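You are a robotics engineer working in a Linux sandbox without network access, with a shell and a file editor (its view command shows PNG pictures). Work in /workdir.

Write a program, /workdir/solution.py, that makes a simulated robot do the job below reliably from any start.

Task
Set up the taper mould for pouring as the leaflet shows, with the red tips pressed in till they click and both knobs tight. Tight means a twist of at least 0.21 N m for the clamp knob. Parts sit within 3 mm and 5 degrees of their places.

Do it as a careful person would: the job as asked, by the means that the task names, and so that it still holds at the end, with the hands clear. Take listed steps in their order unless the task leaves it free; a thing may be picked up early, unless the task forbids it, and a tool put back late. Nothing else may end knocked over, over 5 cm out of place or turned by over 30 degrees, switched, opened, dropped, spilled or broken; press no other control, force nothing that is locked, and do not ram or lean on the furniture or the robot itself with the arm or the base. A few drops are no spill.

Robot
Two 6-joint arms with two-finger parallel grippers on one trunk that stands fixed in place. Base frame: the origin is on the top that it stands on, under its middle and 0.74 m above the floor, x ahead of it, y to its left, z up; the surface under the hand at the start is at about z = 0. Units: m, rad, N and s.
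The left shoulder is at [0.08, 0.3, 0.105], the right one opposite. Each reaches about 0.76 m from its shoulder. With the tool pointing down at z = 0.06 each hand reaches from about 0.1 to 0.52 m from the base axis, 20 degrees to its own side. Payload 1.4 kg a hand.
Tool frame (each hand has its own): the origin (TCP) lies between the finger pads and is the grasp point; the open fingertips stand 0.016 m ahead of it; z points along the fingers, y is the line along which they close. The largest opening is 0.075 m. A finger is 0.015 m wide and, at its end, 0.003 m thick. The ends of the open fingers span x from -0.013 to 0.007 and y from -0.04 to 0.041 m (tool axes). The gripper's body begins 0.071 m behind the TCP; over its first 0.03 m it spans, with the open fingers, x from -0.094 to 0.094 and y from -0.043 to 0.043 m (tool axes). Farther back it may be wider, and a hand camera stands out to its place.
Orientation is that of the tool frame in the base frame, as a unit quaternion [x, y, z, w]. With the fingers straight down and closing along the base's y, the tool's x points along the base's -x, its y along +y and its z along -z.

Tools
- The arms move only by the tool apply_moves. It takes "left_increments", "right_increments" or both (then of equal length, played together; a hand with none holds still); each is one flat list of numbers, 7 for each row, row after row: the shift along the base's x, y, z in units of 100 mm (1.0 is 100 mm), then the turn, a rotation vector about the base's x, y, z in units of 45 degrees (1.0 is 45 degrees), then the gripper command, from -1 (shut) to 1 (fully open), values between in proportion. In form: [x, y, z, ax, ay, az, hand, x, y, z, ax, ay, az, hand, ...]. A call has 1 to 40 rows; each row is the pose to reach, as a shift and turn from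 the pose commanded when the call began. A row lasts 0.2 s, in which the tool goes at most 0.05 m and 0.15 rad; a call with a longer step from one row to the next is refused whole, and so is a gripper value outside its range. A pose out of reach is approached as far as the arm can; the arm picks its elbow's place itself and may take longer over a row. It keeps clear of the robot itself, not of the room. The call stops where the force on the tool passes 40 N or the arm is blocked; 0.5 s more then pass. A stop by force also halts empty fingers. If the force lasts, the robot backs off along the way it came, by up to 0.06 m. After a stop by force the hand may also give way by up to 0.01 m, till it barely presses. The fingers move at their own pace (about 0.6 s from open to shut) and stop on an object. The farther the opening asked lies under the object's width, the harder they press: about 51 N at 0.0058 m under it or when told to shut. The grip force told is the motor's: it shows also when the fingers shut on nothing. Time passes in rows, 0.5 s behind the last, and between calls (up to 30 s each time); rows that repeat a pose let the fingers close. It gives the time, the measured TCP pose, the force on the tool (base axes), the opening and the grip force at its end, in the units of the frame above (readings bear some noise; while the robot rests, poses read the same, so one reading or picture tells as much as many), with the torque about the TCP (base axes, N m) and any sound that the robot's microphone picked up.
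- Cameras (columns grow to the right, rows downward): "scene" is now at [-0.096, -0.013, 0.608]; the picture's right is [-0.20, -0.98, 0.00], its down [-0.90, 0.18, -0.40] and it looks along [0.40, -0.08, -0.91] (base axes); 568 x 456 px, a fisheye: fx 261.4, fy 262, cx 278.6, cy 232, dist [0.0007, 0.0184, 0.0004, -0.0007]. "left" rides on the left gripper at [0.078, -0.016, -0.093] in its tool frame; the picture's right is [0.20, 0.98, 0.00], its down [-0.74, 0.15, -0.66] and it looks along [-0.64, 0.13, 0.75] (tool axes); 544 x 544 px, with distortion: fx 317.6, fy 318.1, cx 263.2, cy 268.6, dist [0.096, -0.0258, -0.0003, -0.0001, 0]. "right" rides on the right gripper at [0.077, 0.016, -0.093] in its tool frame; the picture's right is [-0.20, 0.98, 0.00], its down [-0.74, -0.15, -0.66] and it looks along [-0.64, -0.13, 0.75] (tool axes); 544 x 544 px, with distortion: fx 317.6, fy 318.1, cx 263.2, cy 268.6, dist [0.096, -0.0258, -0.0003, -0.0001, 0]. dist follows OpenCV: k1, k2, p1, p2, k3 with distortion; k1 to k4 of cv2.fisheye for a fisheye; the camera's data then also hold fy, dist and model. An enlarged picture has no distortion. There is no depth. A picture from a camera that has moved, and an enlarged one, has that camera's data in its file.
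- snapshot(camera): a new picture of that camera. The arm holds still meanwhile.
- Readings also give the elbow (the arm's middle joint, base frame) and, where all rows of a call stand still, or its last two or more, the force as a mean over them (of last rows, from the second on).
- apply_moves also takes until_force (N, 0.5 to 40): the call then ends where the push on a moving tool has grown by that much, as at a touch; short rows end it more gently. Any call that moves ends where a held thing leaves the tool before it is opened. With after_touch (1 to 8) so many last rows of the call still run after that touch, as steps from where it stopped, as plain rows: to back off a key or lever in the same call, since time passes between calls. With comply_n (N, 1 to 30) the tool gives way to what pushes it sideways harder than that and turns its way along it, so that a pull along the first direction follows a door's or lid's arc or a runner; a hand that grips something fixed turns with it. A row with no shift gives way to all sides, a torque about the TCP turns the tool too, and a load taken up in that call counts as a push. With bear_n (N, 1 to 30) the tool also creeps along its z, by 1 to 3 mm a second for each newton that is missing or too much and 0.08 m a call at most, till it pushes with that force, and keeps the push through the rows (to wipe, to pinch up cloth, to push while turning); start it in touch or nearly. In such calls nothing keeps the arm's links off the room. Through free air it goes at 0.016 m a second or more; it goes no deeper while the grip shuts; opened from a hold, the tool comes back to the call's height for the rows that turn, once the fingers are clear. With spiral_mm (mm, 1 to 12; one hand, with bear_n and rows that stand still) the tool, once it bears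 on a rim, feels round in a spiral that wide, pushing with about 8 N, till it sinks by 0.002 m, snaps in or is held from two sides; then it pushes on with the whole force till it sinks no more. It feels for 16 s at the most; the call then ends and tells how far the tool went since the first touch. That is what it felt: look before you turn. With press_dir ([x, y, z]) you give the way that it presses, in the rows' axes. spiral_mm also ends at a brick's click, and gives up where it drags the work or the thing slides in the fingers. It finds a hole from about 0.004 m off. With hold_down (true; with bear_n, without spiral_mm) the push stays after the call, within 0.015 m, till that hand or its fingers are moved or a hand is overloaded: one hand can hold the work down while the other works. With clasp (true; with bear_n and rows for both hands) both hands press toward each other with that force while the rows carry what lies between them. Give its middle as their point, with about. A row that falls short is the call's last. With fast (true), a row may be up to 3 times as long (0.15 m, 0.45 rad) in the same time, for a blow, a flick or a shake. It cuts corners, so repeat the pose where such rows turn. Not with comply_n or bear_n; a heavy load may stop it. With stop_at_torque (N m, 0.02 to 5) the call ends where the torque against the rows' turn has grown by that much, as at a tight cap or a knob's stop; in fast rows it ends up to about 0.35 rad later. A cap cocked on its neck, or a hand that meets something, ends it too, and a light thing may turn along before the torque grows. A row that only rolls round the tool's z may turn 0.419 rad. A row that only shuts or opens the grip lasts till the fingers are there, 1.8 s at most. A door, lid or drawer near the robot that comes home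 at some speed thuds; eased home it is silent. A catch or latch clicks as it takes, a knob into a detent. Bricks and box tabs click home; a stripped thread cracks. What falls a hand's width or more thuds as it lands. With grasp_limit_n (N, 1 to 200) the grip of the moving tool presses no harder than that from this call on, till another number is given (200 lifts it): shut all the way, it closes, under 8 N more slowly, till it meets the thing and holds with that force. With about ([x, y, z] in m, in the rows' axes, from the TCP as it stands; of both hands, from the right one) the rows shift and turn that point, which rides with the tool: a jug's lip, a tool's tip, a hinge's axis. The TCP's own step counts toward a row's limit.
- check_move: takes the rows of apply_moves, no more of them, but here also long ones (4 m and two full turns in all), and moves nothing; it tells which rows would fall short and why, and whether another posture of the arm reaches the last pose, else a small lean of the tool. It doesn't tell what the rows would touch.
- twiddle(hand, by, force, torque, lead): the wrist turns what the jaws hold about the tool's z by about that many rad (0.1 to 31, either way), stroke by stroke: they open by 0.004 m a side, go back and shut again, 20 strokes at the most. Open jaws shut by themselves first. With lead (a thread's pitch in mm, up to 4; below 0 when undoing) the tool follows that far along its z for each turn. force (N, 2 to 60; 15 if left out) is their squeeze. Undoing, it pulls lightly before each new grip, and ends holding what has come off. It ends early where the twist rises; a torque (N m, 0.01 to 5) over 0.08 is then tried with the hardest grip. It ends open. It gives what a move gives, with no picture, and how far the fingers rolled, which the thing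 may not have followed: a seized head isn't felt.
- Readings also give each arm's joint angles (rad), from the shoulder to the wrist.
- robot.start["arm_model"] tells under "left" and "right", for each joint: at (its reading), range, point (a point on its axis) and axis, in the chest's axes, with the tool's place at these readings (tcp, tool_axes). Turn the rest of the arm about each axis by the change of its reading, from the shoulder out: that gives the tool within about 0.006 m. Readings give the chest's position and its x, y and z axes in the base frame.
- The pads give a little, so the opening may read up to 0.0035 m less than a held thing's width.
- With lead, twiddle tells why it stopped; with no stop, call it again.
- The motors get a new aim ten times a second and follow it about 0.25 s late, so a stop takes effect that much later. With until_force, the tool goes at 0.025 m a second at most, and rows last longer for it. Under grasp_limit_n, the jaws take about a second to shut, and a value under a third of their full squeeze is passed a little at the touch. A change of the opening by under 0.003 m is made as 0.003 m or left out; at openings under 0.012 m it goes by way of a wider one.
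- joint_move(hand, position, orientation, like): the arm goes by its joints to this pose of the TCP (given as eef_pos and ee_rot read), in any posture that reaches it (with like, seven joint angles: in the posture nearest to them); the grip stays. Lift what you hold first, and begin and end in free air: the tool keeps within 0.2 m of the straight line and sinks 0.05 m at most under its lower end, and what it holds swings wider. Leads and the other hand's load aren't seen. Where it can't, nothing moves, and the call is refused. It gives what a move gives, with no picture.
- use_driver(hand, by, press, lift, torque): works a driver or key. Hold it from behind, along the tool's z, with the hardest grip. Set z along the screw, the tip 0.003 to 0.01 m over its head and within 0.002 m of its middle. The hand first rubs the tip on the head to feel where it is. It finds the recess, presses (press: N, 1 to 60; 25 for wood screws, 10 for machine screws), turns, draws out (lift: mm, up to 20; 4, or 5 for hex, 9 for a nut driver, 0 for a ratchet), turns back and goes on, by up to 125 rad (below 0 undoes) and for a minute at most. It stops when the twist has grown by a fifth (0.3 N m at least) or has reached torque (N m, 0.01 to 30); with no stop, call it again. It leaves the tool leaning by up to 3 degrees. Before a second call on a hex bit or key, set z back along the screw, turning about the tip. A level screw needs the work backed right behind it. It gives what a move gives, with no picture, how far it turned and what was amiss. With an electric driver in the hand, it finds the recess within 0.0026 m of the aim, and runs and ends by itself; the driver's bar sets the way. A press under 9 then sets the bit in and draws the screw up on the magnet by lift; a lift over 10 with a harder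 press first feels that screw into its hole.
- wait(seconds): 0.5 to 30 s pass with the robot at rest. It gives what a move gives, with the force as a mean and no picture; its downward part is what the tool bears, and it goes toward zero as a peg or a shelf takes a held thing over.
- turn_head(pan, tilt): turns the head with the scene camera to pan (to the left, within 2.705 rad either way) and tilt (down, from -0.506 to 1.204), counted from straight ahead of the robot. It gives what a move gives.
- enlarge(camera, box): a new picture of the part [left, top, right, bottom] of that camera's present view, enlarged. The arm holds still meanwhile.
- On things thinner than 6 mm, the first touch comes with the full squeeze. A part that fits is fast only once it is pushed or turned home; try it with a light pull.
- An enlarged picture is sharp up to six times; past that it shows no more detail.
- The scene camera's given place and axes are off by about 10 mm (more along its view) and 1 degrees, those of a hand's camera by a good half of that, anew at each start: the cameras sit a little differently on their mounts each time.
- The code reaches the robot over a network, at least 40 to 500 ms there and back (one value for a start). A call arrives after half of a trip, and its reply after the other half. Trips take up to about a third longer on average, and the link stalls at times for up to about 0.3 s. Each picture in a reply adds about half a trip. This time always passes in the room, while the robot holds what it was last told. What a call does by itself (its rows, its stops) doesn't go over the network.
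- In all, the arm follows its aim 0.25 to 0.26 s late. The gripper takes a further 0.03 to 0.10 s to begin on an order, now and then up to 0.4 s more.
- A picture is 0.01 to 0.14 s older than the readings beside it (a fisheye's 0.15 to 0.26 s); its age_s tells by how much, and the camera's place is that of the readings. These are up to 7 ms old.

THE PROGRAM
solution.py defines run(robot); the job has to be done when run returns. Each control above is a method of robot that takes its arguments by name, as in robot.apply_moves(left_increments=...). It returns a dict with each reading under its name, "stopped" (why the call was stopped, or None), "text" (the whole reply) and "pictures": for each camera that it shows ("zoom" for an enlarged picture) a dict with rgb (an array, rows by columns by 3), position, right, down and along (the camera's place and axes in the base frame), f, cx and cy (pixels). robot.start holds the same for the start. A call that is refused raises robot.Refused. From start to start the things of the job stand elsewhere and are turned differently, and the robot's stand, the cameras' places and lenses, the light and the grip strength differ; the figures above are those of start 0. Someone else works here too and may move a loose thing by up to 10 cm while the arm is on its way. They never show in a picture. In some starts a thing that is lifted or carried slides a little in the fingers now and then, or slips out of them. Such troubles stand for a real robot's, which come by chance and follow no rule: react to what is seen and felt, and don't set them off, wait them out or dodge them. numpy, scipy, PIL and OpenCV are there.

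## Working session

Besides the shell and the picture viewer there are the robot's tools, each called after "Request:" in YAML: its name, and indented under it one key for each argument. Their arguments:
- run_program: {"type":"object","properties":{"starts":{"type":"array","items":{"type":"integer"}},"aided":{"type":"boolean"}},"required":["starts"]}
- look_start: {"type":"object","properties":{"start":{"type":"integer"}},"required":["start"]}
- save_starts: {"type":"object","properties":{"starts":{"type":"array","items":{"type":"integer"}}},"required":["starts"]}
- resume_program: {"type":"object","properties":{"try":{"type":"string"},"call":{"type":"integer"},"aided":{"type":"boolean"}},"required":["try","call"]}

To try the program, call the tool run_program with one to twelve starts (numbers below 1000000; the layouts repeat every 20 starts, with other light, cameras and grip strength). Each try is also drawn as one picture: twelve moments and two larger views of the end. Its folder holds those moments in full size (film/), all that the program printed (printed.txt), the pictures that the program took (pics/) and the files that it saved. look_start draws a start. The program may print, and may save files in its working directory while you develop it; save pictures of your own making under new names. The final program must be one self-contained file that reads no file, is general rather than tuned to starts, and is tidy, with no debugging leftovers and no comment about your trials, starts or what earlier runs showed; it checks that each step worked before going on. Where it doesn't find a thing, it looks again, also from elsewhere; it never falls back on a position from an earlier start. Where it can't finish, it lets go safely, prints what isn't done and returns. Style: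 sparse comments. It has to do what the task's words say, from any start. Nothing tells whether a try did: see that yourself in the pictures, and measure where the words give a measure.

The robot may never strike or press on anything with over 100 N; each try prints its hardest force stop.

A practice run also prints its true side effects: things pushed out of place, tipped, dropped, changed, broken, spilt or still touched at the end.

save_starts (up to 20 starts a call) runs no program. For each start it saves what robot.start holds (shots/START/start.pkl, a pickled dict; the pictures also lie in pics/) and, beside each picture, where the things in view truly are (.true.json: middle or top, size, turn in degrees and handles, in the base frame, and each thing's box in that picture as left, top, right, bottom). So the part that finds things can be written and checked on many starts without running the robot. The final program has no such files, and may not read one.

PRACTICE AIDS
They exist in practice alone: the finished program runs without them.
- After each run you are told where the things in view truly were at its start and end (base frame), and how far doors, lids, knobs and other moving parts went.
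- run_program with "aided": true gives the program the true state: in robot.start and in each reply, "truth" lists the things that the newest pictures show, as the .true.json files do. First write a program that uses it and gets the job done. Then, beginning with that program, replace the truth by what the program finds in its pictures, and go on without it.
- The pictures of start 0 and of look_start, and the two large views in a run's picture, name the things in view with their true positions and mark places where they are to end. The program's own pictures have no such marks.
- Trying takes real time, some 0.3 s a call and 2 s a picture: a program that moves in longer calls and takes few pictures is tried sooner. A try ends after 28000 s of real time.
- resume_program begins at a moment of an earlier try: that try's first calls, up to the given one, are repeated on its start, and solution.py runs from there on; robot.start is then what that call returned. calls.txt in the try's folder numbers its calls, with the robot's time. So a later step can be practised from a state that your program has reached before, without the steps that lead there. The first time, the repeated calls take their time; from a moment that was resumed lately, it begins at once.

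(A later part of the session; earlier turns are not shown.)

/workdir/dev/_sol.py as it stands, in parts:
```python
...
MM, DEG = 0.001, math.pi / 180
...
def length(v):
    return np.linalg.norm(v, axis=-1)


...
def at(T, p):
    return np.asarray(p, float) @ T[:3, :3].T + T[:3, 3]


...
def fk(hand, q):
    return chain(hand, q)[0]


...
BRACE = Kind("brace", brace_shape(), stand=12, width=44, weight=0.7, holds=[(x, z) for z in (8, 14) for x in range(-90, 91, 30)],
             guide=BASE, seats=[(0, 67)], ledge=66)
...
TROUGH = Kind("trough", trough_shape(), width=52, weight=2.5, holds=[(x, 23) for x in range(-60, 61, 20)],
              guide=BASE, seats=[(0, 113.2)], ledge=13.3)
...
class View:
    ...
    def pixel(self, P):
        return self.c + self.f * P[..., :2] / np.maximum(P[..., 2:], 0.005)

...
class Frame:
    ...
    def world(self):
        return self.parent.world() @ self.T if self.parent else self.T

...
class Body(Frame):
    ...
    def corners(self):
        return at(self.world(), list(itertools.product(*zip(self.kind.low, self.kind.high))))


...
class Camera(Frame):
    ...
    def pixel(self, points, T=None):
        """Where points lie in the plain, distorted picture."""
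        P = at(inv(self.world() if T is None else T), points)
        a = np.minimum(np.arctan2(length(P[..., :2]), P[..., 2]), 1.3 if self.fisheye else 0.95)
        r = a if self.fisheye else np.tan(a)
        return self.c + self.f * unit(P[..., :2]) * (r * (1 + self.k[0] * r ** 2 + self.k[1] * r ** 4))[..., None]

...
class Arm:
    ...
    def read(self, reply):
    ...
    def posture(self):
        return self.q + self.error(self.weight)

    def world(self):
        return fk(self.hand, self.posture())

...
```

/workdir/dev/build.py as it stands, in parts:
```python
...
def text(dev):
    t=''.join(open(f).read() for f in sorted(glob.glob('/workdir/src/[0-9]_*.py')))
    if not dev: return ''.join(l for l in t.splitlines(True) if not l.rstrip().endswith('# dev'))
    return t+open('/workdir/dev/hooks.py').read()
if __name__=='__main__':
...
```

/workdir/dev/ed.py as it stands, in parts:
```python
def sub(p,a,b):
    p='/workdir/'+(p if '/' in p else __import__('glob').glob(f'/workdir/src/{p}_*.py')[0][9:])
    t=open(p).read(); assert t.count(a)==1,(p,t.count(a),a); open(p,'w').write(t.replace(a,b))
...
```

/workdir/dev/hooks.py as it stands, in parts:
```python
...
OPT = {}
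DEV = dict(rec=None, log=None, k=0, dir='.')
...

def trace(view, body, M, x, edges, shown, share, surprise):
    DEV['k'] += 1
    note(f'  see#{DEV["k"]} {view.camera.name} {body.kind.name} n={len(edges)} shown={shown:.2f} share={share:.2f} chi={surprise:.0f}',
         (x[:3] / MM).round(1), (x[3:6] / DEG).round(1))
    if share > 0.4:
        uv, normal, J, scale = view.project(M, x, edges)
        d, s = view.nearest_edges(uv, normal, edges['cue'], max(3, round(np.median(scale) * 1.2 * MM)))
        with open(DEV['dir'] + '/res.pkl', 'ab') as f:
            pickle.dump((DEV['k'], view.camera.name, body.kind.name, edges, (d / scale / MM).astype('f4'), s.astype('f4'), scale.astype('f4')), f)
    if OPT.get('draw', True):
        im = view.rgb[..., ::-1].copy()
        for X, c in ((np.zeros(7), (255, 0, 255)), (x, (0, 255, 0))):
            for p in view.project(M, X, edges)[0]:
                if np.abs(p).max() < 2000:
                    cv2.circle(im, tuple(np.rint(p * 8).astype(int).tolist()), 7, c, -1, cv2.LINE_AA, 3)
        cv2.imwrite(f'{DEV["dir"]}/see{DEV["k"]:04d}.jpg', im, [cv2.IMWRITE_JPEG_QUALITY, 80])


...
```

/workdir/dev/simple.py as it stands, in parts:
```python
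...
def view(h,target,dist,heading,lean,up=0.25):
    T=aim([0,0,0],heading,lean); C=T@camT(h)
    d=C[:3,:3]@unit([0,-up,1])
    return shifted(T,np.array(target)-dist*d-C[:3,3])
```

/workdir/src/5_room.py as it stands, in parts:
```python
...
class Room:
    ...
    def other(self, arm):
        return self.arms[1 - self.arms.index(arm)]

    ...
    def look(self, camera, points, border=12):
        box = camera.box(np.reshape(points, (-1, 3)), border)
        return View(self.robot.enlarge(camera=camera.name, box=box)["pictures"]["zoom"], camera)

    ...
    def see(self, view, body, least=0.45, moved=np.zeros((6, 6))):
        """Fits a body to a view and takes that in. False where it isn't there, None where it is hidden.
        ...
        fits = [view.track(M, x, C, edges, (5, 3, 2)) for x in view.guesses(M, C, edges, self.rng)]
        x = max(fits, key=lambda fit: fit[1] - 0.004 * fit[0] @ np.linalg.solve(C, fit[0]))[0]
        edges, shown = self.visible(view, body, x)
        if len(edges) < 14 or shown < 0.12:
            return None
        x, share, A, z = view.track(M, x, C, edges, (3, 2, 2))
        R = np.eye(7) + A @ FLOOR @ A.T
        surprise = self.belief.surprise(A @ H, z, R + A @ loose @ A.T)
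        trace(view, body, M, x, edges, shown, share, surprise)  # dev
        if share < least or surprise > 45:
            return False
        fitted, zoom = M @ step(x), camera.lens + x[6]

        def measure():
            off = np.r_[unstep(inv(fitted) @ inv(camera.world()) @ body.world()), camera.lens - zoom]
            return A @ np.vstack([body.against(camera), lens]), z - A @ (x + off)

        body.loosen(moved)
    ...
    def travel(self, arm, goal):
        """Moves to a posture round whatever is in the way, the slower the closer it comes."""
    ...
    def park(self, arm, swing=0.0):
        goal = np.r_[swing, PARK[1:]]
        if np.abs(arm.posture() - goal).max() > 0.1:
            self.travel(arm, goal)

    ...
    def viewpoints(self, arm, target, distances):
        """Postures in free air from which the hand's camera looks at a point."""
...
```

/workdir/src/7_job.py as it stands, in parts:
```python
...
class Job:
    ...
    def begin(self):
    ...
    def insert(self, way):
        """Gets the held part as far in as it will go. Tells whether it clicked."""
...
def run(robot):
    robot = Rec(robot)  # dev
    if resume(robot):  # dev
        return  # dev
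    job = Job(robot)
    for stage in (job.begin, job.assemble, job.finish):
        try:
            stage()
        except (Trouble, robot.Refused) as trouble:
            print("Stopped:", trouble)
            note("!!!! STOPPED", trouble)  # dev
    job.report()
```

View /tmp/m.png

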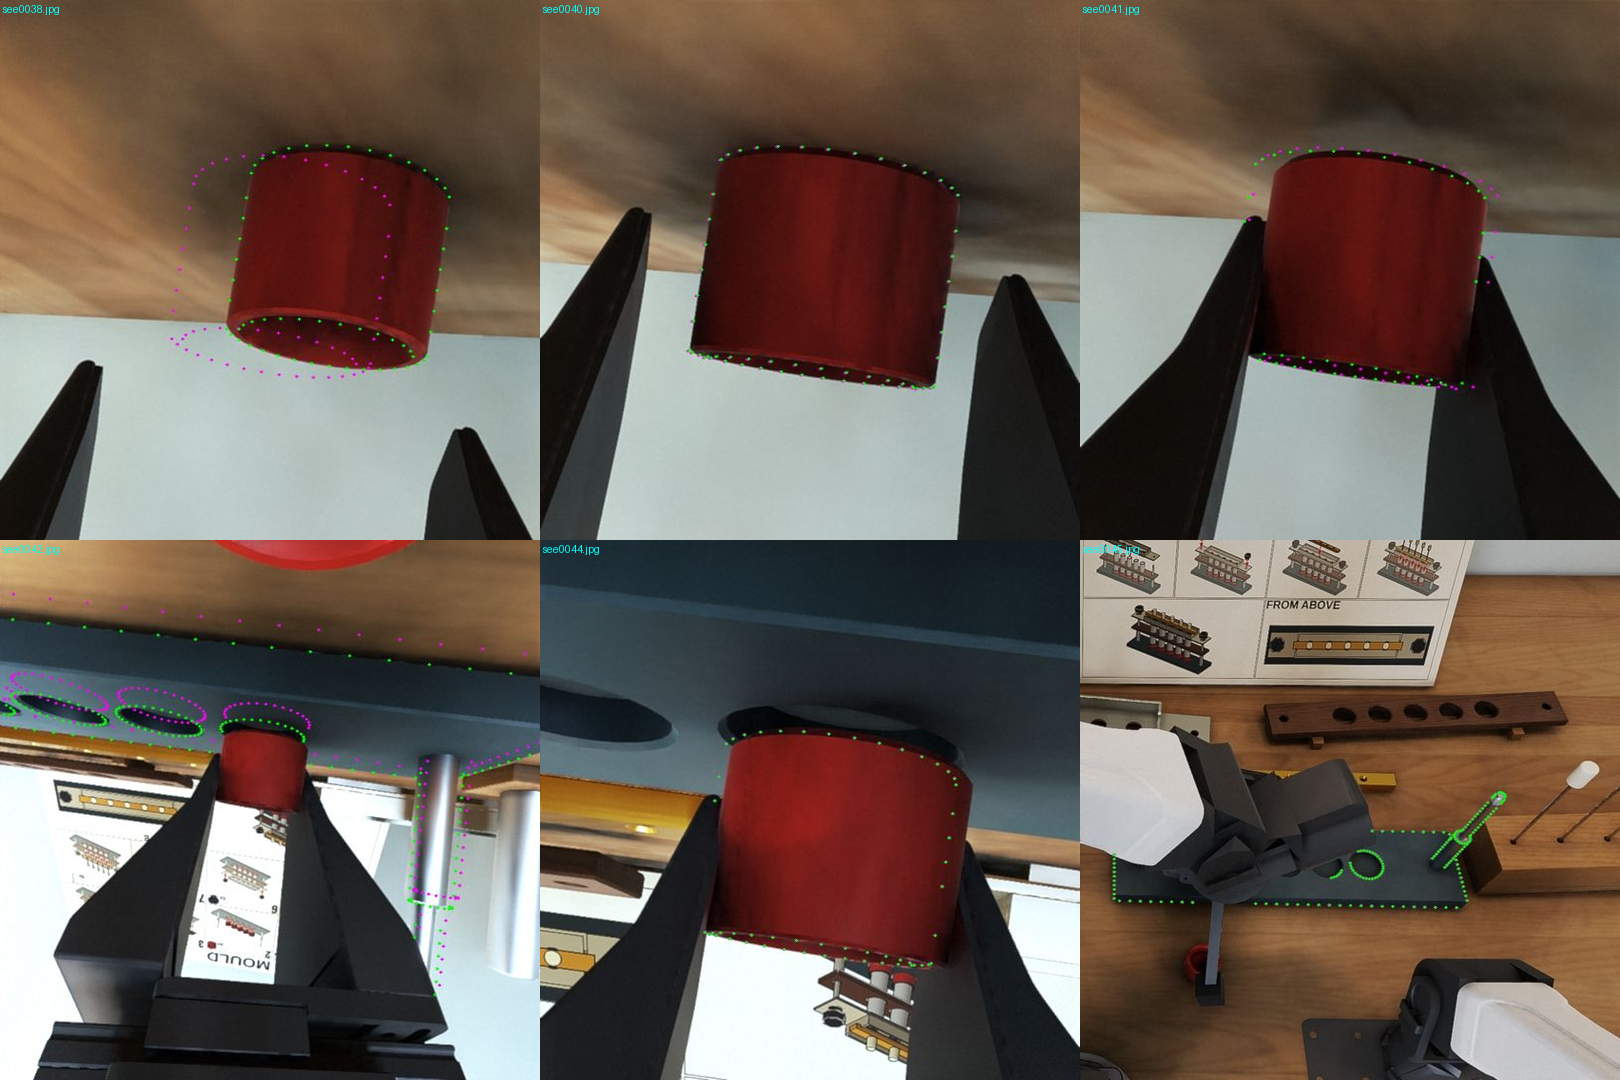

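```bash
cd /workdir; ls dev; for s in 20 28 30 31 32 34 38 39; do echo "== $s"; awk '/==== PLAN/{exit} {print}' runs/027_start$s/notes.txt | grep -E "see#[0-9]+ (left|right) base|calibrated" | cut -c1-150; done
```

```text
__pycache__
_sol.py
a7.py
base005.pkl
build.py
calls.py
carve.py
ed.py
fake.py
hooks.py
hull-1.npy
hull1.npy
m_base.py
m_base2.py
m_fing.py
m_k.py
m_k2.py
m_k3.py
m_kin.py
m_knob.py
m_parts.py
m_ramp.py
meas.py
rec.py
replay.py
res.py
simple.py
t1.py
t_balls.py
t_balls2.py
t_c.py
t_c2.py
t_f.py
t_f2.py
t_f3.py
t_f4.py
t_find.py
t_k.py
t_p.py
t_p2.py
x.py
== 20
[28 36s]   see#15 left base n=386 shown=0.93 share=0.82 chi=3 [-8.4 11.7  7.5] [2.1 0.3 1.1]
[31 40s]   see#17 left base n=386 shown=0.94 share=0.94 chi=8 [-2.2  2.6 -4.7] [-0.4  0.4 -0.4]
[34 44s]   see#19 left base n=388 shown=0.94 share=0.90 chi=7 [2.5 0.7 3.8] [-0.  -0.5 -0.1]
[37 48s]   see#21 left base n=385 shown=0.96 share=0.88 chi=5 [-1.2  0.4 -1.5] [-0.2  0.2  0.1]
[40 51s]   see#23 left base n=338 shown=0.82 share=0.92 chi=2 [ 0.3 -0.1  0.8] [-0.1 -0.1 -0. ]
[43 53s]   see#25 left base n=357 shown=0.87 share=0.77 chi=3 [0.1 0.2 0.9] [ 0.2 -0.1  0.1]
[43 53s] calibrated left [ 0.55 -1.03  0.46  0.74 -2.2   0.8 ] [ 71.68 -14.21 -82.8 ]
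[47 67s]   see#27 right base n=342 shown=0.83 share=0.94 chi=7 [ 3.   0.4 -9.2] [-2.7 -1.6  0.5]
[50 76s]   see#29 right base n=253 shown=0.62 share=0.84 chi=13 [-17.3  12.1  -1.8] [-0.1  1.4  0.1]
[53 83s]   see#31 right base n=252 shown=0.61 share=0.88 chi=22 [-5.  14.8  4.4] [0.  1.  0.5]
[56 86s]   see#33 right base n=295 shown=0.73 share=0.95 chi=8 [-0.1 -1.8  0.4] [-0.3 -0.2 -0. ]
[59 91s]   see#35 right base n=322 shown=0.78 share=0.97 chi=5 [-0.9 -0.8 -0.9] [-0.1 -0.1 -0.2]
[62 100s]   see#37 right base n=374 shown=0.91 share=0.93 chi=8 [-0.9 -2.  -1.1] [-0.3 -0.1  0.2]
[62 100s] calibrated right [-0.   -0.78  0.34 -1.9  -0.62 -0.76] [  82.12   18.45 -101.6 ]
== 28
[29 24s]   see#16 left base n=219 shown=0.53 share=0.94 chi=13 [-15.1 -16.3   1. ] [-3.6  0.5 -0.1]
[32 28s]   see#18 left base n=306 shown=0.74 share=0.89 chi=3 [0.4 1.4 1.1] [-0.2  0.8  0.1]
[35 34s]   see#20 left base n=252 shown=0.61 share=0.86 chi=11 [2.  6.1 1.9] [ 0.1 -0.5 -0.3]
[38 40s]   see#22 left base n=284 shown=0.70 share=0.87 chi=11 [-2.3 -0.5 -3.1] [-0.3  0.  -0.1]
[41 44s]   see#24 left base n=348 shown=1.00 share=0.84 chi=23 [1.4 3.2 2. ] [-1.1 -0.1  0.1]
[44 51s]   see#26 left base n=313 shown=0.76 share=0.92 chi=4 [-0.2 -0.3 -1. ] [-0.2 -0.  -0.2]
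[44 51s] calibrated left [ 0.16 -0.72  0.2  -3.21  1.85 -0.78] [ 68.04 -18.74 -78.27]
[48 61s]   see#28 right base n=218 shown=0.53 share=0.77 chi=4 [  7.2 -10.8   1.4] [-1.8  1.2 -1.7]
[51 66s]   see#30 right base n=244 shown=0.59 share=0.92 chi=22 [ -0.9 -24.7 -14. ] [-2.4 -0.3  0.2]
[54 72s]   see#31 right base n=266 shown=0.65 share=0.86 chi=27 [-0.1 -2.   0.2] [-0.4  1.6  0.2]
[57 76s]   see#33 right base n=307 shown=0.75 share=0.87 chi=8 [ 1.9  1.5 -2.1] [ 0.1 -0.3  0.1]
[60 82s]   see#35 right base n=257 shown=0.63 share=0.90 chi=11 [-1.2 -2.9 -0.6] [-0.2 -0.   0.1]
[63 85s]   see#36 right base n=310 shown=0.76 share=0.83 chi=3 [-0.3  0.7  0.8] [ 0.   0.2 -0. ]
[63 85s] calibrated right [-0.26  0.84 -1.29 -0.16  1.85 -1.38] [ 83.43  20.81 -92.25]
== 30
[28 28s]   see#15 left base n=311 shown=0.76 share=0.95 chi=6 [-10.3  13.8  -3.9] [ 1.2 -0.8  1.7]
[32 39s]   see#17 left base n=289 shown=0.70 share=0.93 chi=10 [ 3.  -1.8 -1.9] [-1.1 -1.9  0.3]
[35 46s]   see#19 left base n=349 shown=0.85 share=0.76 chi=14 [ 1.8 -5.1 -4.8] [-0.2 -2.1 -0.8]
[38 49s]   see#21 left base n=275 shown=0.67 share=0.91 chi=3 [-0.8 -0.4  0.2] [-0.2  0.2 -0. ]
[41 52s]   see#23 left base n=312 shown=0.76 share=0.85 chi=3 [-0.5 -0.1 -0. ] [-0.1  0.3 -0. ]
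[44 58s]   see#25 left base n=285 shown=0.70 share=0.84 chi=6 [-0.9 -1.1 -0.1] [-0.2 -0.   0. ]
[44 58s] calibrated left [ 0.2  -0.02  0.48  1.47  1.48 -2.19] [  82.13  -16.51 -100.24]
[48 68s]   see#27 right base n=386 shown=0.95 share=0.61 chi=15 [ 18.4   9.9 -31.3] [-3.3 -5.4 -2.6]
[51 72s]   see#29 right base n=373 shown=0.90 share=0.63 chi=10 [ 1.7 15.4  2.7] [ 2.2 -1.  -0.2]
[54 74s]   see#31 right base n=313 shown=0.76 share=0.77 chi=9 [1.5 1.3 1.8] [ 0.2 -0.   0. ]
[57 78s]   see#33 right base n=399 shown=1.00 share=0.59 chi=6 [ 1.7  2.3 -0.2] [-0.1 -0.1 -0.2]
[60 79s]   see#35 right base n=399 shown=1.00 share=0.59 chi=8 [ 0.2 -0.5  0.8] [-0.1  0.   0.1]
[63 81s]   see#37 right base n=399 shown=1.00 share=0.57 chi=5 [0.1 0.8 0.6] [-0.   0.1 -0.1]
[63 81s] calibrated right [ 1.28 -2.36 -0.   -3.09 -2.98 -1.21] [ 85.54  23.14 -91.75]
== 31
[28 24s]   see#15 left base n=265 shown=0.64 share=0.96 chi=9 [-22.1 -14.2  -4.9] [-1.8  1.4 -2. ]
[31 29s]   see#17 left base n=338 shown=0.82 share=0.93 chi=9 [-7.6 21.4 -5.7] [ 0.3 -0.   0.6]
[34 38s]   see#19 left base n=243 shown=0.59 share=0.86 chi=5 [-5.6  1.5  1.1] [0.  0.3 0.1]
[37 44s]   see#20 left base n=245 shown=0.60 share=0.71 chi=7 [-0.1  3.2  2. ] [ 0.1 -0.3  0. ]
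[40 48s]   see#22 left base n=210 shown=0.51 share=0.81 chi=10 [-1.1  1.3 -1. ] [-0.1 -0.2  0.1]
[43 51s]   see#24 left base n=285 shown=0.70 share=0.93 chi=7 [-1.6  0.3  0.2] [-0.1 -0.1 -0. ]
[43 51s] calibrated left [ 2.01  0.59 -0.87 -1.73  0.8   2.85] [ 72.53 -13.76 -86.37]
[47 61s]   see#26 right base n=311 shown=0.75 share=0.88 chi=5 [-10.5  -4.3   1.3] [ 1.9 -0.7  2.8]
[50 66s]   see#28 right base n=278 shown=0.67 share=0.96 chi=8 [-14.3 -11.3  -2.7] [-0.4  0.2  0.2]
[53 71s]   see#30 right base n=259 shown=0.63 share=0.71 chi=12 [ 3.   3.9 -2.4] [-0.3 -0.1 -0.1]
[56 76s]   see#32 right base n=232 shown=0.56 share=0.87 chi=24 [-8.3 -0.5  0.2] [ 0.1  0.6 -0.1]
[59 80s]   see#34 right base n=388 shown=1.00 share=0.76 chi=11 [-1.3 -3.2  0.1] [-0.8  0.2  0.2]
[62 84s]   see#36 right base n=258 shown=0.63 share=0.92 chi=12 [-0.7  2.9  1.2] [ 0.2  0.4 -0.1]
[62 84s] calibrated right [-2.35 -0.23  0.68  1.05 -0.93  0.59] [ 76.93  16.93 -96.73]
== 32
[49 43s]   see#15 left base n=314 shown=0.76 share=0.97 chi=6 [ 7.3 -9.3  7. ] [-0.6  0.7  5. ]
[52 48s]   see#17 left base n=288 shown=0.70 share=0.98 chi=13 [-11.4   7.8  -7.1] [-0.3  1.2  0. ]
[55 56s]   see#19 left base n=273 shown=0.66 share=0.94 chi=2 [-3.5  0.3 -0.4] [ 0.4  0.2 -0.1]
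[58 62s]   see#21 left base n=229 shown=0.56 share=0.85 chi=3 [ 0.2 -1.7  1.5] [-0.2  0.1  0.1]
[61 66s]   see#23 left base n=357 shown=1.00 share=0.78 chi=5 [ 1.5  1.9 -2.1] [ 0.4 -0.3 -0. ]
[64 73s]   see#24 left base n=272 shown=0.66 share=0.89 chi=7 [-0.3 -1.   2.1] [-0.3  0.1 -0.1]
[64 73s] calibrated left [ 0.14 -0.67  0.92  1.52 -0.6  -3.52] [ 70.97 -16.59 -91.29]
[71 90s]   see#27 right base n=340 shown=0.83 share=0.78 chi=25 [-29.4  -6.7 -11.7] [2.8 2.2 0. ]
[74 94s]   see#29 right base n=305 shown=0.74 share=0.86 chi=16 [ 2.4 -8.4  7.4] [1.4 0.7 0.7]
[77 103s]   see#31 right base n=244 shown=0.60 share=0.91 chi=10 [-7.6 -3.5 -0.5] [ 0.1  0.4 -0. ]
[80 109s]   see#33 right base n=332 shown=0.80 share=0.74 chi=11 [ 1.  -3.2  1.7] [-0.  -0.8  0. ]
[83 113s]   see#35 right base n=345 shown=0.96 share=0.69 chi=9 [-0.7 -3.   0.4] [-0.   0.1  0. ]
[86 118s]   see#37 right base n=250 shown=0.61 share=0.89 chi=9 [1.9 1.3 0.7] [ 0.1 -0.2  0.2]
[86 118s] calibrated right [ 2.8   0.06 -0.45 -2.88  1.3   0.59] [ 68.35  22.47 -88.56]
== 34
[44 56s]   see#20 left base n=372 shown=0.90 share=0.93 chi=2 [-2.7 -0.7 -9. ] [ 0.8  1.1 -1. ]
[47 61s]   see#21 left base n=331 shown=0.80 share=0.76 chi=9 [ 5.1 -4.3 -5.2] [ 0.5 -2.  -0.5]
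[50 65s]   see#23 left base n=244 shown=0.59 share=0.78 chi=2 [ 0.8 -0.6  0.8] [-0.  -0.1 -0.1]
[53 72s]   see#25 left base n=229 shown=0.56 share=0.82 chi=13 [ 3.1 -0.9 -1.9] [-0.2 -0.1 -0.1]
[56 83s]   see#27 left base n=300 shown=0.73 share=0.93 chi=12 [-1.7 -2.2 -2.4] [-0.1  0.2 -0.1]
[59 91s]   see#29 left base n=310 shown=0.96 share=0.81 chi=0 [-0.  -0.  -0.1] [0.1 0.  0. ]
[59 91s] calibrated left [-0.88 -0.14  0.04  1.18 -1.56  0.45] [  78.37  -17.04 -100.81]
[63 103s]   see#31 right base n=258 shown=0.62 share=0.87 chi=5 [ -5.6 -14.    1.5] [ 2.1 -0.3  2.9]
[66 109s]   see#33 right base n=252 shown=0.61 share=0.94 chi=6 [-6.3  7.1 -5.9] [-0.3  0.7 -0.3]
[69 118s]   see#35 right base n=282 shown=0.69 share=0.79 chi=6 [-1.9  0.1 -0.4] [-0.3  0.  -0.2]
[72 126s]   see#37 right base n=281 shown=0.69 share=0.79 chi=12 [1.  3.2 2.1] [ 0.3 -0.   0. ]
[75 130s]   see#39 right base n=254 shown=0.62 share=0.92 chi=11 [0.2 2.7 0.3] [ 0.1  0.  -0. ]
[78 135s]   see#41 right base n=248 shown=0.61 share=0.97 chi=2 [-0.2  0.5  0.3] [ 0.1 -0.   0.1]
[78 135s] calibrated right [-0.13 -0.44  0.49  1.17  0.31  2.91] [ 70.2   11.32 -91.72]
== 38
[51 41s]   see#15 left base n=280 shown=0.68 share=0.97 chi=2 [6.3 2.4 0.8] [ 0.4  0.4 -1. ]
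[54 49s]   see#17 left base n=168 shown=0.41 share=0.85 chi=15 [ 21.2 -17.2  -0.3] [-0.3 -1.6  0. ]
[57 56s]   see#19 left base n=337 shown=0.82 share=0.78 chi=9 [4.4 4.  3.9] [ 0.3 -0.2  0.7]
[60 59s]   see#21 left base n=265 shown=0.64 share=0.83 chi=9 [-1.7 -0.3  1.6] [-0. -0. -0.]
[63 61s]   see#23 left base n=374 shown=0.91 share=0.89 chi=15 [-0.5 -3.1 -2.3] [-0.7  0.3 -0.2]
[66 65s]   see#25 left base n=297 shown=0.73 share=0.96 chi=13 [ 1.5 -1.2  0.9] [-0.1 -0.3 -0.2]
[66 65s] calibrated left [-1.71 -0.31  0.87  0.34 -0.67 -0.93] [ 83.28 -15.39 -90.13]
[73 80s]   see#28 right base n=324 shown=0.88 share=0.67 chi=11 [-28.6   1.8  36.4] [ 2.2  4.  -0.7]
[76 86s]   see#30 right base n=280 shown=0.68 share=0.66 chi=26 [ -9.8 -15.1  -9.5] [-1.   0.5 -0. ]
[79 94s]   see#32 right base n=284 shown=0.69 share=0.85 chi=40 [-14.4 -10.1   5.8] [1.  2.  0.4]
[82 98s]   see#34 right base n=271 shown=0.66 share=0.79 chi=78 [-6.3  9.3  4. ] [ 0.8  0.8 -0.2]
[85 101s]   see#36 right base n=337 shown=0.82 share=0.74 chi=38 [-3.7  6.3  4.6] [ 0.8  0.5 -0.4]
[88 108s]   see#38 right base n=308 shown=0.75 share=0.81 chi=35 [1.1 5.5 2.8] [0.4 0.4 0. ]
[91 112s]   see#40 right base n=374 shown=0.97 share=0.76 chi=6 [ 0.9 -0.5 -0.6] [ 0.1 -0.1  0.1]
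[91 112s] calibrated right [-3.14 -0.16  0.89  5.79 -0.68 -2.7 ] [ 86.29  17.92 -86.61]
== 39
[53 44s]   see#17 left base n=248 shown=0.60 share=0.97 chi=7 [-15.5   7.   -1.2] [-1.5 -1.3  4.2]
[56 49s]   see#19 left base n=294 shown=0.71 share=0.65 chi=6 [-13.9   5.9   3.1] [-0.5  0.1 -0.2]
[59 52s]   see#21 left base n=321 shown=0.78 share=0.88 chi=8 [-1.2 -2.7 -3.4] [-0.5  0.2 -0. ]
[62 57s]   see#23 left base n=356 shown=0.86 share=0.90 chi=31 [-4.3  7.1  2.4] [-1.6 -1.1 -0.5]
[66 67s]   see#25 left base n=303 shown=0.74 share=0.91 chi=10 [-2.6 -0.9 -1.4] [-0.3  0.2 -0. ]
[69 76s]   see#27 left base n=300 shown=0.72 share=0.87 chi=5 [ 0.1 -0.1 -0.7] [-0.1 -0.2 -0. ]
[69 76s] calibrated left [ 1.04  0.05 -0.47 -1.01  0.5  -3.42] [ 77.23 -13.53 -92.69]
[76 92s]   see#30 right base n=297 shown=0.72 share=0.89 chi=1 [-2.5 -8.8  3.2] [-0.3  0.6  0.2]
[79 95s]   see#32 right base n=264 shown=0.64 share=0.81 chi=6 [-1.2  1.3 -1.6] [0.4 0.2 0. ]
[82 99s]   see#34 right base n=356 shown=0.86 share=0.89 chi=4 [-2.4  1.3  1.8] [-0.1  0.3  0. ]
[85 101s]   see#36 right base n=223 shown=0.54 share=0.95 chi=4 [-0.8 -1.1 -0.6] [-0.  -0.1  0.1]
[88 103s]   see#38 right base n=211 shown=0.51 share=0.74 chi=7 [ 0.1  1.8 -0.1] [ 0.   0.1 -0.1]
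[91 105s]   see#40 right base n=396 shown=0.96 share=0.81 chi=3 [-0.5 -0.3  0.1] [ 0.1 -0.1  0.1]
[91 105s] calibrated right [-0.51 -0.03  0.    0.7   0.03 -0.33] [ 75.19  15.15 -90.43]
```

```bash
cd /workdir; cat dev/build.py dev/ed.py
python3 - <<'E'
import sys; sys.path.insert(0,'dev')
from ed import *
sub('3' if False else '5','        trace(view, body, M, x, edges, shown, share, surprise)  # dev\n','        trace(view, body, M, x, edges, shown, share, surprise, A, z)  # dev\n')
sub('7','    job = Job(robot)\n    for stage','    job = Job(robot)\n    if "main" in OPT:  # dev\n        return globals()[OPT["main"]](job)  # dev\n    for stage')
s=open('dev/hooks.py').read()
s=s.replace("def trace(view, body, M, x, edges, shown, share, surprise):\n    DEV['k'] += 1\n","""def trace(view, body, M, x, edges, shown, share, surprise, A, z):
    DEV['k'] += 1
    arm = view.camera.parent
    with open(DEV['dir'] + '/fits.pkl', 'ab') as f:
        pickle.dump(dict(k=DEV['k'], n=DEV['rec'].n, cam=view.camera.name, kind=body.kind.name, slot=int(body.slots[0]), M=M, x=x, A=A, z=z, lens=view.camera.lens, share=share, shown=shown, world=body.world(), camT=view.camera.T,
                         q=arm and arm.q, way=arm and arm.way, sent=arm and arm.sent, held=bool(arm and arm.held), truth=DEV['rec'].truth), f)
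""")
s+='''

def collect(job):
    global SLACK
    SLACK = 0.3 * DEG
    room = job.room
    job.begin()
    for arm in room.arms:
        room.park(room.other(arm))
        options = []
        for body, xs in ((room.base, (-0.08, 0, 0.08)), (room.parts[TROUGH][0], (0,)), (room.parts[BRACE][0], (0,))):
            for x in xs:
                for q in room.viewpoints(arm, at(body.world(), (x, 0, 0.03)), (0.17, 0.23, 0.3)):
                    uv = arm.camera.pixel(body.corners(), fk(arm.hand, q) @ arm.camera.T)
                    options.append((body, q, -np.maximum(np.abs(uv - arm.camera.c) / arm.camera.c - 0.9, 0).sum()))
        Q, framed = np.array([o[1] for o in options]), np.array([o[2] + 3 * (o[0] is room.base) for o in options])
        novelty = length(Q - arm.posture())
        for _ in range(OPT.get('views', 24)):
            body, q, f = options[(novelty + 0.1 * framed - 0.15 * length(Q - arm.posture())).argmax()]
            novelty = np.minimum(novelty, length(Q - q))
            try:
                room.travel(arm, q)
            except Trouble:
                continue
            room.see(room.look(arm.camera, body.corners()), body)
'''
open('dev/hooks.py','w').write(s)
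E
python3 dev/build.py dev 'OPT=dict(cap=600,main="collect")'
```

```text
"""build.py [dev]: concatenate src into solution.py; without dev, lines marked '# dev' are dropped"""
import sys,glob
def text(dev):
    t=''.join(open(f).read() for f in sorted(glob.glob('/workdir/src/[0-9]_*.py')))
    if not dev: return ''.join(l for l in t.splitlines(True) if not l.rstrip().endswith('# dev'))
    return t+open('/workdir/dev/hooks.py').read()
if __name__=='__main__':
    dev=len(sys.argv)>1
    t=text(dev)+''.join('\n'+a for a in sys.argv[2:])+('\n' if dev else '')
    compile(t,'solution.py','exec'); open('/workdir/solution.py','w').write(t); print(len(t.splitlines()),'lines')
def sub(p,a,b):
    p='/workdir/'+(p if '/' in p else __import__('glob').glob(f'/workdir/src/{p}_*.py')[0][9:])
    t=open(p).read(); assert t.count(a)==1,(p,t.count(a),a); open(p,'w').write(t.replace(a,b))
def cut(p,a,b,new):
    p='/workdir/'+(p if '/' in p else __import__('glob').glob(f'/workdir/src/{p}_*.py')[0][9:])
    t=open(p).read(); i=t.index(a); j=t.index(b,i) if b else len(t); open(p,'w').write(t[:i]+new+t[j:])
1970 lines
```

Request:
run_program:
  starts: [20,28,30,31,32,38,39]
  aided: true

```text
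start 20: the program ran to its end; ended at 296 s after 160 calls; force stops 0; side effects: none; picture: runs/028_start20/film.png
truly, at the start (base frame, m): mould base middle [0.249, -0.202, 0.068], turned -90.0 degrees; mould tube middle [0.33, 0.218, 0.06], turned -93.0 degrees; mould tube middle [0.327, 0.17, 0.06], turned -93.0 degrees; mould tube middle [0.325, 0.123, 0.06], turned -93.0 degrees; wick pin middle [0.261, -0.5, 0.085], turned -87.0 degrees; mould tube middle [0.323, 0.075, 0.06], turned -93.0 degrees; wick pin middle [0.263, -0.545, 0.085], turned -87.0 degrees; mould tube middle [0.32, 0.027, 0.06], turned -93.0 degrees; wick pin middle [0.265, -0.589, 0.085], turned -87.0 degrees; tube brace middle [0.441, -0.369, 0.017], turned -86.0 degrees; pouring trough middle [0.432, 0.024, 0.014], turned -96.0 degrees; wick bridge middle [0.357, -0.219, 0.006], turned -91.0 degrees; mould tip middle [0.309, 0.338, 0.012], turned 142.0 degrees; mould tip middle [0.219, 0.109, 0.012], turned -159.0 degrees; mould tip middle [0.081, 0.119, 0.012], turned -46.0 degrees; mould tip middle [0.141, -0.113, 0.012], turned 107.0 degrees
truly, at the end (base frame, m): mould base middle [0.249, -0.202, 0.068], turned -90.0 degrees; mould tube middle [0.33, 0.218, 0.06], turned -93.0 degrees; wick pin middle [0.256, -0.41, 0.085], turned -87.0 degrees; mould tube middle [0.327, 0.17, 0.06], turned -93.0 degrees; mould tube middle [0.325, 0.123, 0.06], turned -93.0 degrees; mould tube middle [0.323, 0.075, 0.06], turned -93.0 degrees; mould tube middle [0.32, 0.027, 0.06], turned -93.0 degrees; tube brace middle [0.441, -0.369, 0.017], turned -86.0 degrees; pouring trough middle [0.432, 0.024, 0.014], turned -96.0 degrees; wick bridge middle [0.357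, -0.219, 0.006], turned -91.0 degrees; mould tip middle [0.309, 0.338, 0.012], turned 142.0 degrees; mould tip middle [0.219, 0.109, 0.012], turned -159.0 degrees; mould tip middle [0.081, 0.119, 0.012], turned -46.0 degrees; mould tip middle [0.141, -0.113, 0.012], turned 107.0 degrees; mould tip middle [0.131, 0.212, 0.012], turned 131.0 degrees; clamp knob middle [0.086, -0.576, 0.013], turned -160.0 degrees

start 28: the program ran to its end; ended at 187 s after 161 calls; force stops 0; side effects: none; picture: runs/028_start28/film.png
truly, at the start (base frame, m): mould base middle [0.335, 0.055, 0.068], turned -88.0 degrees; wick pin middle [0.335, -0.177, 0.085], turned -73.0 degrees; mould tube middle [0.389, 0.468, 0.06], turned -93.0 degrees; wick pin middle [0.348, -0.22, 0.085], turned -73.0 degrees; mould tube middle [0.387, 0.42, 0.06], turned -93.0 degrees; wick pin middle [0.361, -0.263, 0.085], turned -73.0 degrees; mould tube middle [0.385, 0.372, 0.06], turned -93.0 degrees; wick pin middle [0.375, -0.306, 0.085], turned -73.0 degrees; mould tube middle [0.383, 0.324, 0.06], turned -93.0 degrees; wick pin middle [0.388, -0.349, 0.085], turned -73.0 degrees; tube brace middle [0.475, -0.166, 0.017], turned -91.0 degrees; pouring trough middle [0.475, 0.232, 0.014], turned -92.0 degrees; wick bridge middle [0.143, 0.015, 0.006], turned -91.0 degrees; mould tip middle [0.484, 0.487, 0.012], turned 140.0 degrees; mould tip middle [0.304, 0.296, 0.012], turned 63.0 degrees; mould tip middle [0.18, 0.246, 0.012], turned 87.0 degrees
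truly, at the end (base frame, m): mould base middle [0.335, 0.055, 0.068], turned -88.0 degrees; mould tube middle [0.391, 0.516, 0.06], turned -93.0 degrees; wick pin middle [0.335, -0.177, 0.085], turned -73.0 degrees; mould tube middle [0.389, 0.468, 0.06], turned -93.0 degrees; wick pin middle [0.348, -0.22, 0.085], turned -73.0 degrees; mould tube middle [0.387, 0.42, 0.06], turned -93.0 degrees; wick pin middle [0.361, -0.263, 0.085], turned -73.0 degrees; mould tube middle [0.385, 0.372, 0.06], turned -93.0 degrees; wick pin middle [0.375, -0.306, 0.085], turned -73.0 degrees; mould tube middle [0.383, 0.324, 0.06], turned -93.0 degrees; wick pin middle [0.388, -0.349, 0.085], turned -73.0 degrees; tube brace middle [0.475, -0.166, 0.017], turned -91.0 degrees; pouring trough middle [0.475, 0.232, 0.014], turned -92.0 degrees; wick bridge middle [0.143, 0.015, 0.006], turned -91.0 degrees; mould tip middle [0.207, 0.45, 0.012], turned -11.0 degrees; mould tip middle [0.484, 0.487, 0.012], turned 140.0 degrees

start 30: the program ran to its end; ended at 234 s after 161 calls; force stops 0; side effects: none; picture: runs/028_start30/film.png
truly, at the start (base frame, m): mould base middle [0.256, 0.258, 0.068], turned -84.0 degrees; mould tube middle [0.278, 0.673, 0.06], turned -90.0 degrees; wick pin middle [0.192, 0.02, 0.085], turned -86.0 degrees; mould tube middle [0.278, 0.625, 0.06], turned -90.0 degrees; wick pin middle [0.195, -0.025, 0.085], turned -86.0 degrees; mould tube middle [0.278, 0.577, 0.06], turned -90.0 degrees; wick pin middle [0.198, -0.07, 0.085], turned -86.0 degrees; mould tube middle [0.278, 0.529, 0.06], turned -90.0 degrees; wick pin middle [0.201, -0.114, 0.085], turned -86.0 degrees; wick pin middle [0.204, -0.159, 0.085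], turned -86.0 degrees; tube brace middle [0.375, 0.071, 0.017], turned -91.0 degrees; pouring trough middle [0.381, 0.444, 0.014], turned -93.0 degrees; wick bridge middle [-0.026, 0.352, 0.006], turned 94.0 degrees; mould tip middle [0.178, 0.544, 0.012], turned 121.0 degrees; mould tip middle [0.113, 0.722, 0.012], turned -77.0 degrees; mould tip middle [0.396, 0.695, 0.012], turned 13.0 degrees
truly, at the end (base frame, m): mould base middle [0.256, 0.258, 0.068], turned -84.0 degrees; mould tube middle [0.278, 0.673, 0.06], turned -90.0 degrees; wick pin middle [0.192, 0.02, 0.085], turned -86.0 degrees; mould tube middle [0.278, 0.625, 0.06], turned -90.0 degrees; wick pin middle [0.195, -0.025, 0.085], turned -86.0 degrees; mould tube middle [0.278, 0.577, 0.06], turned -90.0 degrees; wick pin middle [0.198, -0.07, 0.085], turned -86.0 degrees; mould tube middle [0.278, 0.529, 0.06], turned -90.0 degrees; mould tube middle [0.278, 0.481, 0.06], turned -90.0 degrees; tube brace middle [0.375, 0.071, 0.017], turned -91.0 degrees; pouring trough middle [0.381, 0.444, 0.014], turned -93.0 degrees; wick bridge middle [-0.026, 0.352, 0.006], turned 94.0 degrees; mould tip middle [0.178, 0.544, 0.012], turned 121.0 degrees; mould tip middle [0.113, 0.722, 0.012], turned -77.0 degrees; mould tip middle [0.396, 0.695, 0.012], turned 13.0 degrees; mould tip middle [0.163, 0.469, 0.012], turned 69.0 degrees

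start 31: the program ran to its end; ended at 250 s after 160 calls; force stops 0; side effects: none; picture: runs/028_start31/film.png
truly, at the start (base frame, m): mould base middle [0.288, -0.03, 0.068], turned -90.0 degrees; mould tube middle [0.337, 0.373, 0.06], turned -88.0 degrees; wick pin middle [0.189, -0.315, 0.085], turned -58.0 degrees; mould tube middle [0.338, 0.325, 0.06], turned -88.0 degrees; wick pin middle [0.213, -0.353, 0.085], turned -58.0 degrees; mould tube middle [0.34, 0.277, 0.06], turned -88.0 degrees; wick pin middle [0.237, -0.391, 0.085], turned -58.0 degrees; mould tube middle [0.341, 0.229, 0.06], turned -88.0 degrees; wick pin middle [0.26, -0.429, 0.085], turned -58.0 degrees; mould tube middle [0.342, 0.181, 0.06], turned -88.0 degrees; wick pin middle [0.284, -0.468, 0.085], turned -58.0 degrees; tube brace middle [0.437, -0.194, 0.017], turned -97.0 degrees; pouring trough middle [0.435, 0.192, 0.014], turned -88.0 degrees; wick bridge middle [0.358, -0.067, 0.006], turned -89.0 degrees; mould tip middle [0.207, 0.193, 0.012], turned 152.0 degrees; mould tip middle [0.261, 0.293, 0.012], turned 169.0 degrees
truly, at the end (base frame, m): mould base middle [0.288, -0.03, 0.068], turned -90.0 degrees; mould tube middle [0.337, 0.373, 0.06], turned -88.0 degrees; wick pin middle [0.189, -0.315, 0.085], turned -58.0 degrees; mould tube middle [0.338, 0.325, 0.06], turned -88.0 degrees; mould tube middle [0.34, 0.277, 0.06], turned -88.0 degrees; mould tube middle [0.341, 0.229, 0.06], turned -88.0 degrees; mould tube middle [0.342, 0.181, 0.06], turned -88.0 degrees; tube brace middle [0.437, -0.194, 0.017], turned -97.0 degrees; pouring trough middle [0.435, 0.192, 0.014], turned -88.0 degrees; wick bridge middle [0.358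, -0.067, 0.006], turned -89.0 degrees; mould tip middle [0.207, 0.193, 0.012], turned 152.0 degrees; mould tip middle [0.261, 0.293, 0.012], turned 169.0 degrees; mould tip middle [0.173, 0.116, 0.012], turned 91.0 degrees; mould tip middle [0.02, 0.121, 0.012], turned 90.0 degrees; mould tip middle [0.175, 0.427, 0.012], turned -86.0 degrees; clamp knob middle [0.177, -0.032, 0.013], turned -81.0 degrees

start 32: the program ran to its end; ended at 246 s after 192 calls; force stops 1, the hardest at 45 N; side effects: none; picture: runs/028_start32/film.png
truly, at the start (base frame, m): mould base middle [0.285, 0.007, 0.068], turned -93.0 degrees; mould tube middle [0.391, 0.344, 0.06], turned -79.0 degrees; wick pin middle [0.303, -0.255, 0.085], turned -102.0 degrees; mould tube middle [0.4, 0.297, 0.06], turned -79.0 degrees; wick pin middle [0.282, -0.295, 0.085], turned -115.0 degrees; mould tube middle [0.409, 0.25, 0.06], turned -79.0 degrees; wick pin middle [0.261, -0.335, 0.085], turned -137.0 degrees; mould tube middle [0.418, 0.202, 0.06], turned -79.0 degrees; mould tube middle [0.427, 0.155, 0.06], turned -79.0 degrees; tube brace middle [0.489, -0.276, 0.017], turned -96.0 degrees; pouring trough middle [0.499, 0.154, 0.014], turned -92.0 degrees; wick bridge middle [0.414, -0.046, 0.006], turned -87.0 degrees; mould tip middle [0.119, 0.115, 0.012], turned -27.0 degrees; mould tip middle [0.243, 0.305, 0.012], turned 72.0 degrees; mould tip middle [0.232, 0.233, 0.012], turned 144.0 degrees; mould tip middle [0.102, 0.421, 0.012], turned -90.0 degrees
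truly, at the end (base frame, m): mould base middle [0.285, 0.007, 0.068], turned -93.0 degrees; mould tube middle [0.391, 0.344, 0.06], turned -79.0 degrees; wick pin middle [0.303, -0.255, 0.085], turned -102.0 degrees; mould tube middle [0.4, 0.297, 0.06], turned -79.0 degrees; wick pin middle [0.282, -0.295, 0.085], turned -115.0 degrees; mould tube middle [0.409, 0.25, 0.06], turned -79.0 degrees; mould tube middle [0.418, 0.202, 0.06], turned -79.0 degrees; mould tube middle [0.427, 0.155, 0.06], turned -79.0 degrees; tube brace middle [0.489, -0.276, 0.017], turned -96.0 degrees; pouring trough middle [0.499, 0.154, 0.014], turned -92.0 degrees; wick bridge middle [0.414, -0.046, 0.006], turned -87.0 degrees; mould tip middle [0.123, 0.056, 0.012], turned -25.0 degrees; mould tip middle [0.243, 0.305, 0.012], turned 72.0 degrees; mould tip middle [0.232, 0.233, 0.012], turned 144.0 degrees; mould tip middle [0.198, 0.057, 0.012], turned 114.0 degrees; clamp knob middle [0.372, -0.217, 0.013], turned -3.0 degrees

start 38: the program ran to its end; ended at 274 s after 174 calls; force stops 0; side effects: none; picture: runs/028_start38/film.png
truly, at the start (base frame, m): mould base middle [0.197, 0.136, 0.068], turned 90.0 degrees; mould tube middle [0.288, 0.537, 0.06], turned -93.0 degrees; wick pin middle [0.29, -0.059, 0.085], turned -83.0 degrees; mould tube middle [0.286, 0.489, 0.06], turned -93.0 degrees; wick pin middle [0.294, -0.103, 0.085], turned -81.0 degrees; wick pin middle [0.296, -0.151, 0.085], turned -73.0 degrees; mould tube middle [0.281, 0.394, 0.06], turned -93.0 degrees; wick pin middle [0.301, -0.193, 0.085], turned -63.0 degrees; mould tube middle [0.278, 0.346, 0.06], turned -93.0 degrees; wick pin middle [0.307, -0.242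, 0.085], turned -74.0 degrees; tube brace middle [0.395, -0.032, 0.017], turned -90.0 degrees; pouring trough middle [0.396, 0.374, 0.014], turned -92.0 degrees; wick bridge middle [0.278, 0.129, 0.006], turned -87.0 degrees; mould tip middle [0.0, 0.198, 0.012], turned 78.0 degrees; mould tip middle [0.203, 0.611, 0.012], turned 90.0 degrees; mould tip middle [-0.009, 0.49, 0.012], turned 126.0 degrees
truly, at the end (base frame, m): mould base middle [0.197, 0.136, 0.068], turned 90.0 degrees; mould tube middle [0.288, 0.537, 0.06], turned -93.0 degrees; wick pin middle [0.29, -0.059, 0.085], turned -83.0 degrees; mould tube middle [0.286, 0.489, 0.06], turned -93.0 degrees; wick pin middle [0.294, -0.103, 0.085], turned -81.0 degrees; mould tube middle [0.283, 0.441, 0.06], turned -93.0 degrees; mould tube middle [0.281, 0.394, 0.06], turned -93.0 degrees; mould tube middle [0.278, 0.346, 0.06], turned -93.0 degrees; tube brace middle [0.395, -0.032, 0.017], turned -90.0 degrees; pouring trough middle [0.396, 0.374, 0.014], turned -92.0 degrees; wick bridge middle [0.278, 0.129, 0.006], turned -87.0 degrees; mould tip middle [0.0, 0.198, 0.012], turned 78.0 degrees; mould tip middle [0.203, 0.611, 0.012], turned 90.0 degrees; mould tip middle [0.465, 0.576, 0.012], turned -7.0 degrees; mould tip middle [0.191, 0.518, 0.012], turned -153.0 degrees; clamp knob middle [0.091, 0.132, 0.013], turned -112.0 degrees

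start 39: the program ran to its end; ended at 260 s after 189 calls; force stops 0; side effects: none; picture: runs/028_start39/film.png
truly, at the start (base frame, m): mould base middle [0.323, 0.267, 0.068], turned -87.0 degrees; mould tube middle [0.378, 0.685, 0.06], turned -88.0 degrees; wick pin middle [0.341, 0.001, 0.085], turned -123.0 degrees; mould tube middle [0.379, 0.637, 0.06], turned -88.0 degrees; wick pin middle [0.317, -0.036, 0.085], turned -123.0 degrees; mould tube middle [0.381, 0.589, 0.06], turned -88.0 degrees; wick pin middle [0.292, -0.074, 0.085], turned -123.0 degrees; wick pin middle [0.268, -0.112, 0.085], turned -123.0 degrees; wick pin middle [0.243, -0.15, 0.085], turned -123.0 degrees; tube brace middle [0.475, 0.097, 0.017], turned -86.0 degrees; pouring trough middle [0.472, 0.445, 0.014], turned -87.0 degrees; wick bridge middle [0.407, 0.203, 0.006], turned -92.0 degrees; mould tip middle [0.247, 0.764, 0.012], turned -172.0 degrees; mould tip middle [0.109, 0.656, 0.012], turned 1.0 degrees; mould tip middle [0.264, 0.642, 0.012], turned -135.0 degrees; mould tip middle [0.051, 0.475, 0.012], turned -86.0 degrees
truly, at the end (base frame, m): mould base middle [0.323, 0.267, 0.068], turned -87.0 degrees; mould tube middle [0.378, 0.685, 0.06], turned -88.0 degrees; wick pin middle [0.341, 0.001, 0.085], turned -123.0 degrees; mould tube middle [0.379, 0.637, 0.06], turned -88.0 degrees; wick pin middle [0.317, -0.036, 0.085], turned -123.0 degrees; mould tube middle [0.381, 0.589, 0.06], turned -88.0 degrees; wick pin middle [0.292, -0.074, 0.085], turned -123.0 degrees; mould tube middle [0.382, 0.541, 0.06], turned -88.0 degrees; wick pin middle [0.268, -0.112, 0.085], turned -123.0 degrees; mould tube middle [0.384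, 0.493, 0.06], turned -88.0 degrees; wick pin middle [0.243, -0.15, 0.085], turned -123.0 degrees; tube brace middle [0.475, 0.097, 0.017], turned -86.0 degrees; pouring trough middle [0.472, 0.445, 0.014], turned -87.0 degrees; wick bridge middle [0.407, 0.203, 0.006], turned -92.0 degrees; mould tip middle [0.247, 0.764, 0.012], turned -172.0 degrees; mould tip middle [0.109, 0.656, 0.012], turned 1.0 degrees
```

```bash
cd /workdir; grep -B6 -A6 STOPPED runs/028_start32/notes.txt | cut -c1-200; cat runs/028_start32/printed.txt | head; grep -E "^\[[0-9]+ [0-9]+s\]     (tip|knob)" runs/028_start32/notes.txt | head -8; grep -E "walls|leaflet" runs/028_start32/notes.txt
```

```text
[185 238s]   see#79 right base n=87 shown=0.21 share=0.71 chi=7 [ 0.3 -0.1  0.5] [ 0.  -0.2 -0.1]
[185 238s] travel right tries 3 cost 79 rows 28 hit 0.0
[188 241s]   see#80 right base n=87 shown=0.21 share=0.70 chi=3 [ 0.   0.  -0.1] [ 0.1 -0.  -0. ]
[188 241s] travel right tries 3 cost 42 rows 26 hit 0.0
[190 243s]   see#81 right base n=87 shown=0.21 share=0.68 chi=5 [-0.2 -0.1 -0.3] [ 0.1 -0.  -0.1]
[190 243s] travel right tries 3 cost 54 rows 30 hit 0.0
[192 246s] STOPPED right stopped in row 3 (right hand): the force on the tool passed its limit at 45 N (the readings are from after the stop) (hand on the robot's body); the commanded pose is now the 
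[67 80s]     tip [185.5  58.7  12. ] yaw -0.0 tilt 0.0 sd [1.9 1.6 0.1]
[67 80s]     tip [108.  118.4  12. ] yaw -0.0 tilt 0.0 sd [1.6 1.5 0.1] true [119. 115.  12.] -27.0 0
[67 80s]     tip [222.9 234.9  12. ] yaw -0.0 tilt 0.0 sd [1.3 1.7 0.1]
[67 80s]     tip [234.8 306.9  12. ] yaw 0.0 tilt 0.0 sd [1.3 1.8 0.1] true [243. 305.  12.] 72.0 0
[67 80s]     tip [ 90.8 423.3  12. ] yaw 0.0 tilt 0.0 sd [2.3 1.9 0.1]
[67 80s]     knob [ 354.4 -216.8   12.5] yaw 18.3 tilt 0.0 sd [4.  1.6 0.1]
[67 80s]     knob [116.4 -70.7  12.5] yaw 4.8 tilt 0.0 sd [2.7 1.5 0.1]
[12 10s] walls 741.0000000000008 552.0000000000013 -638.9999999999998
[25 10s] leaflet 549.0000000000006 -272.99999999999943 144.0000000000009
```

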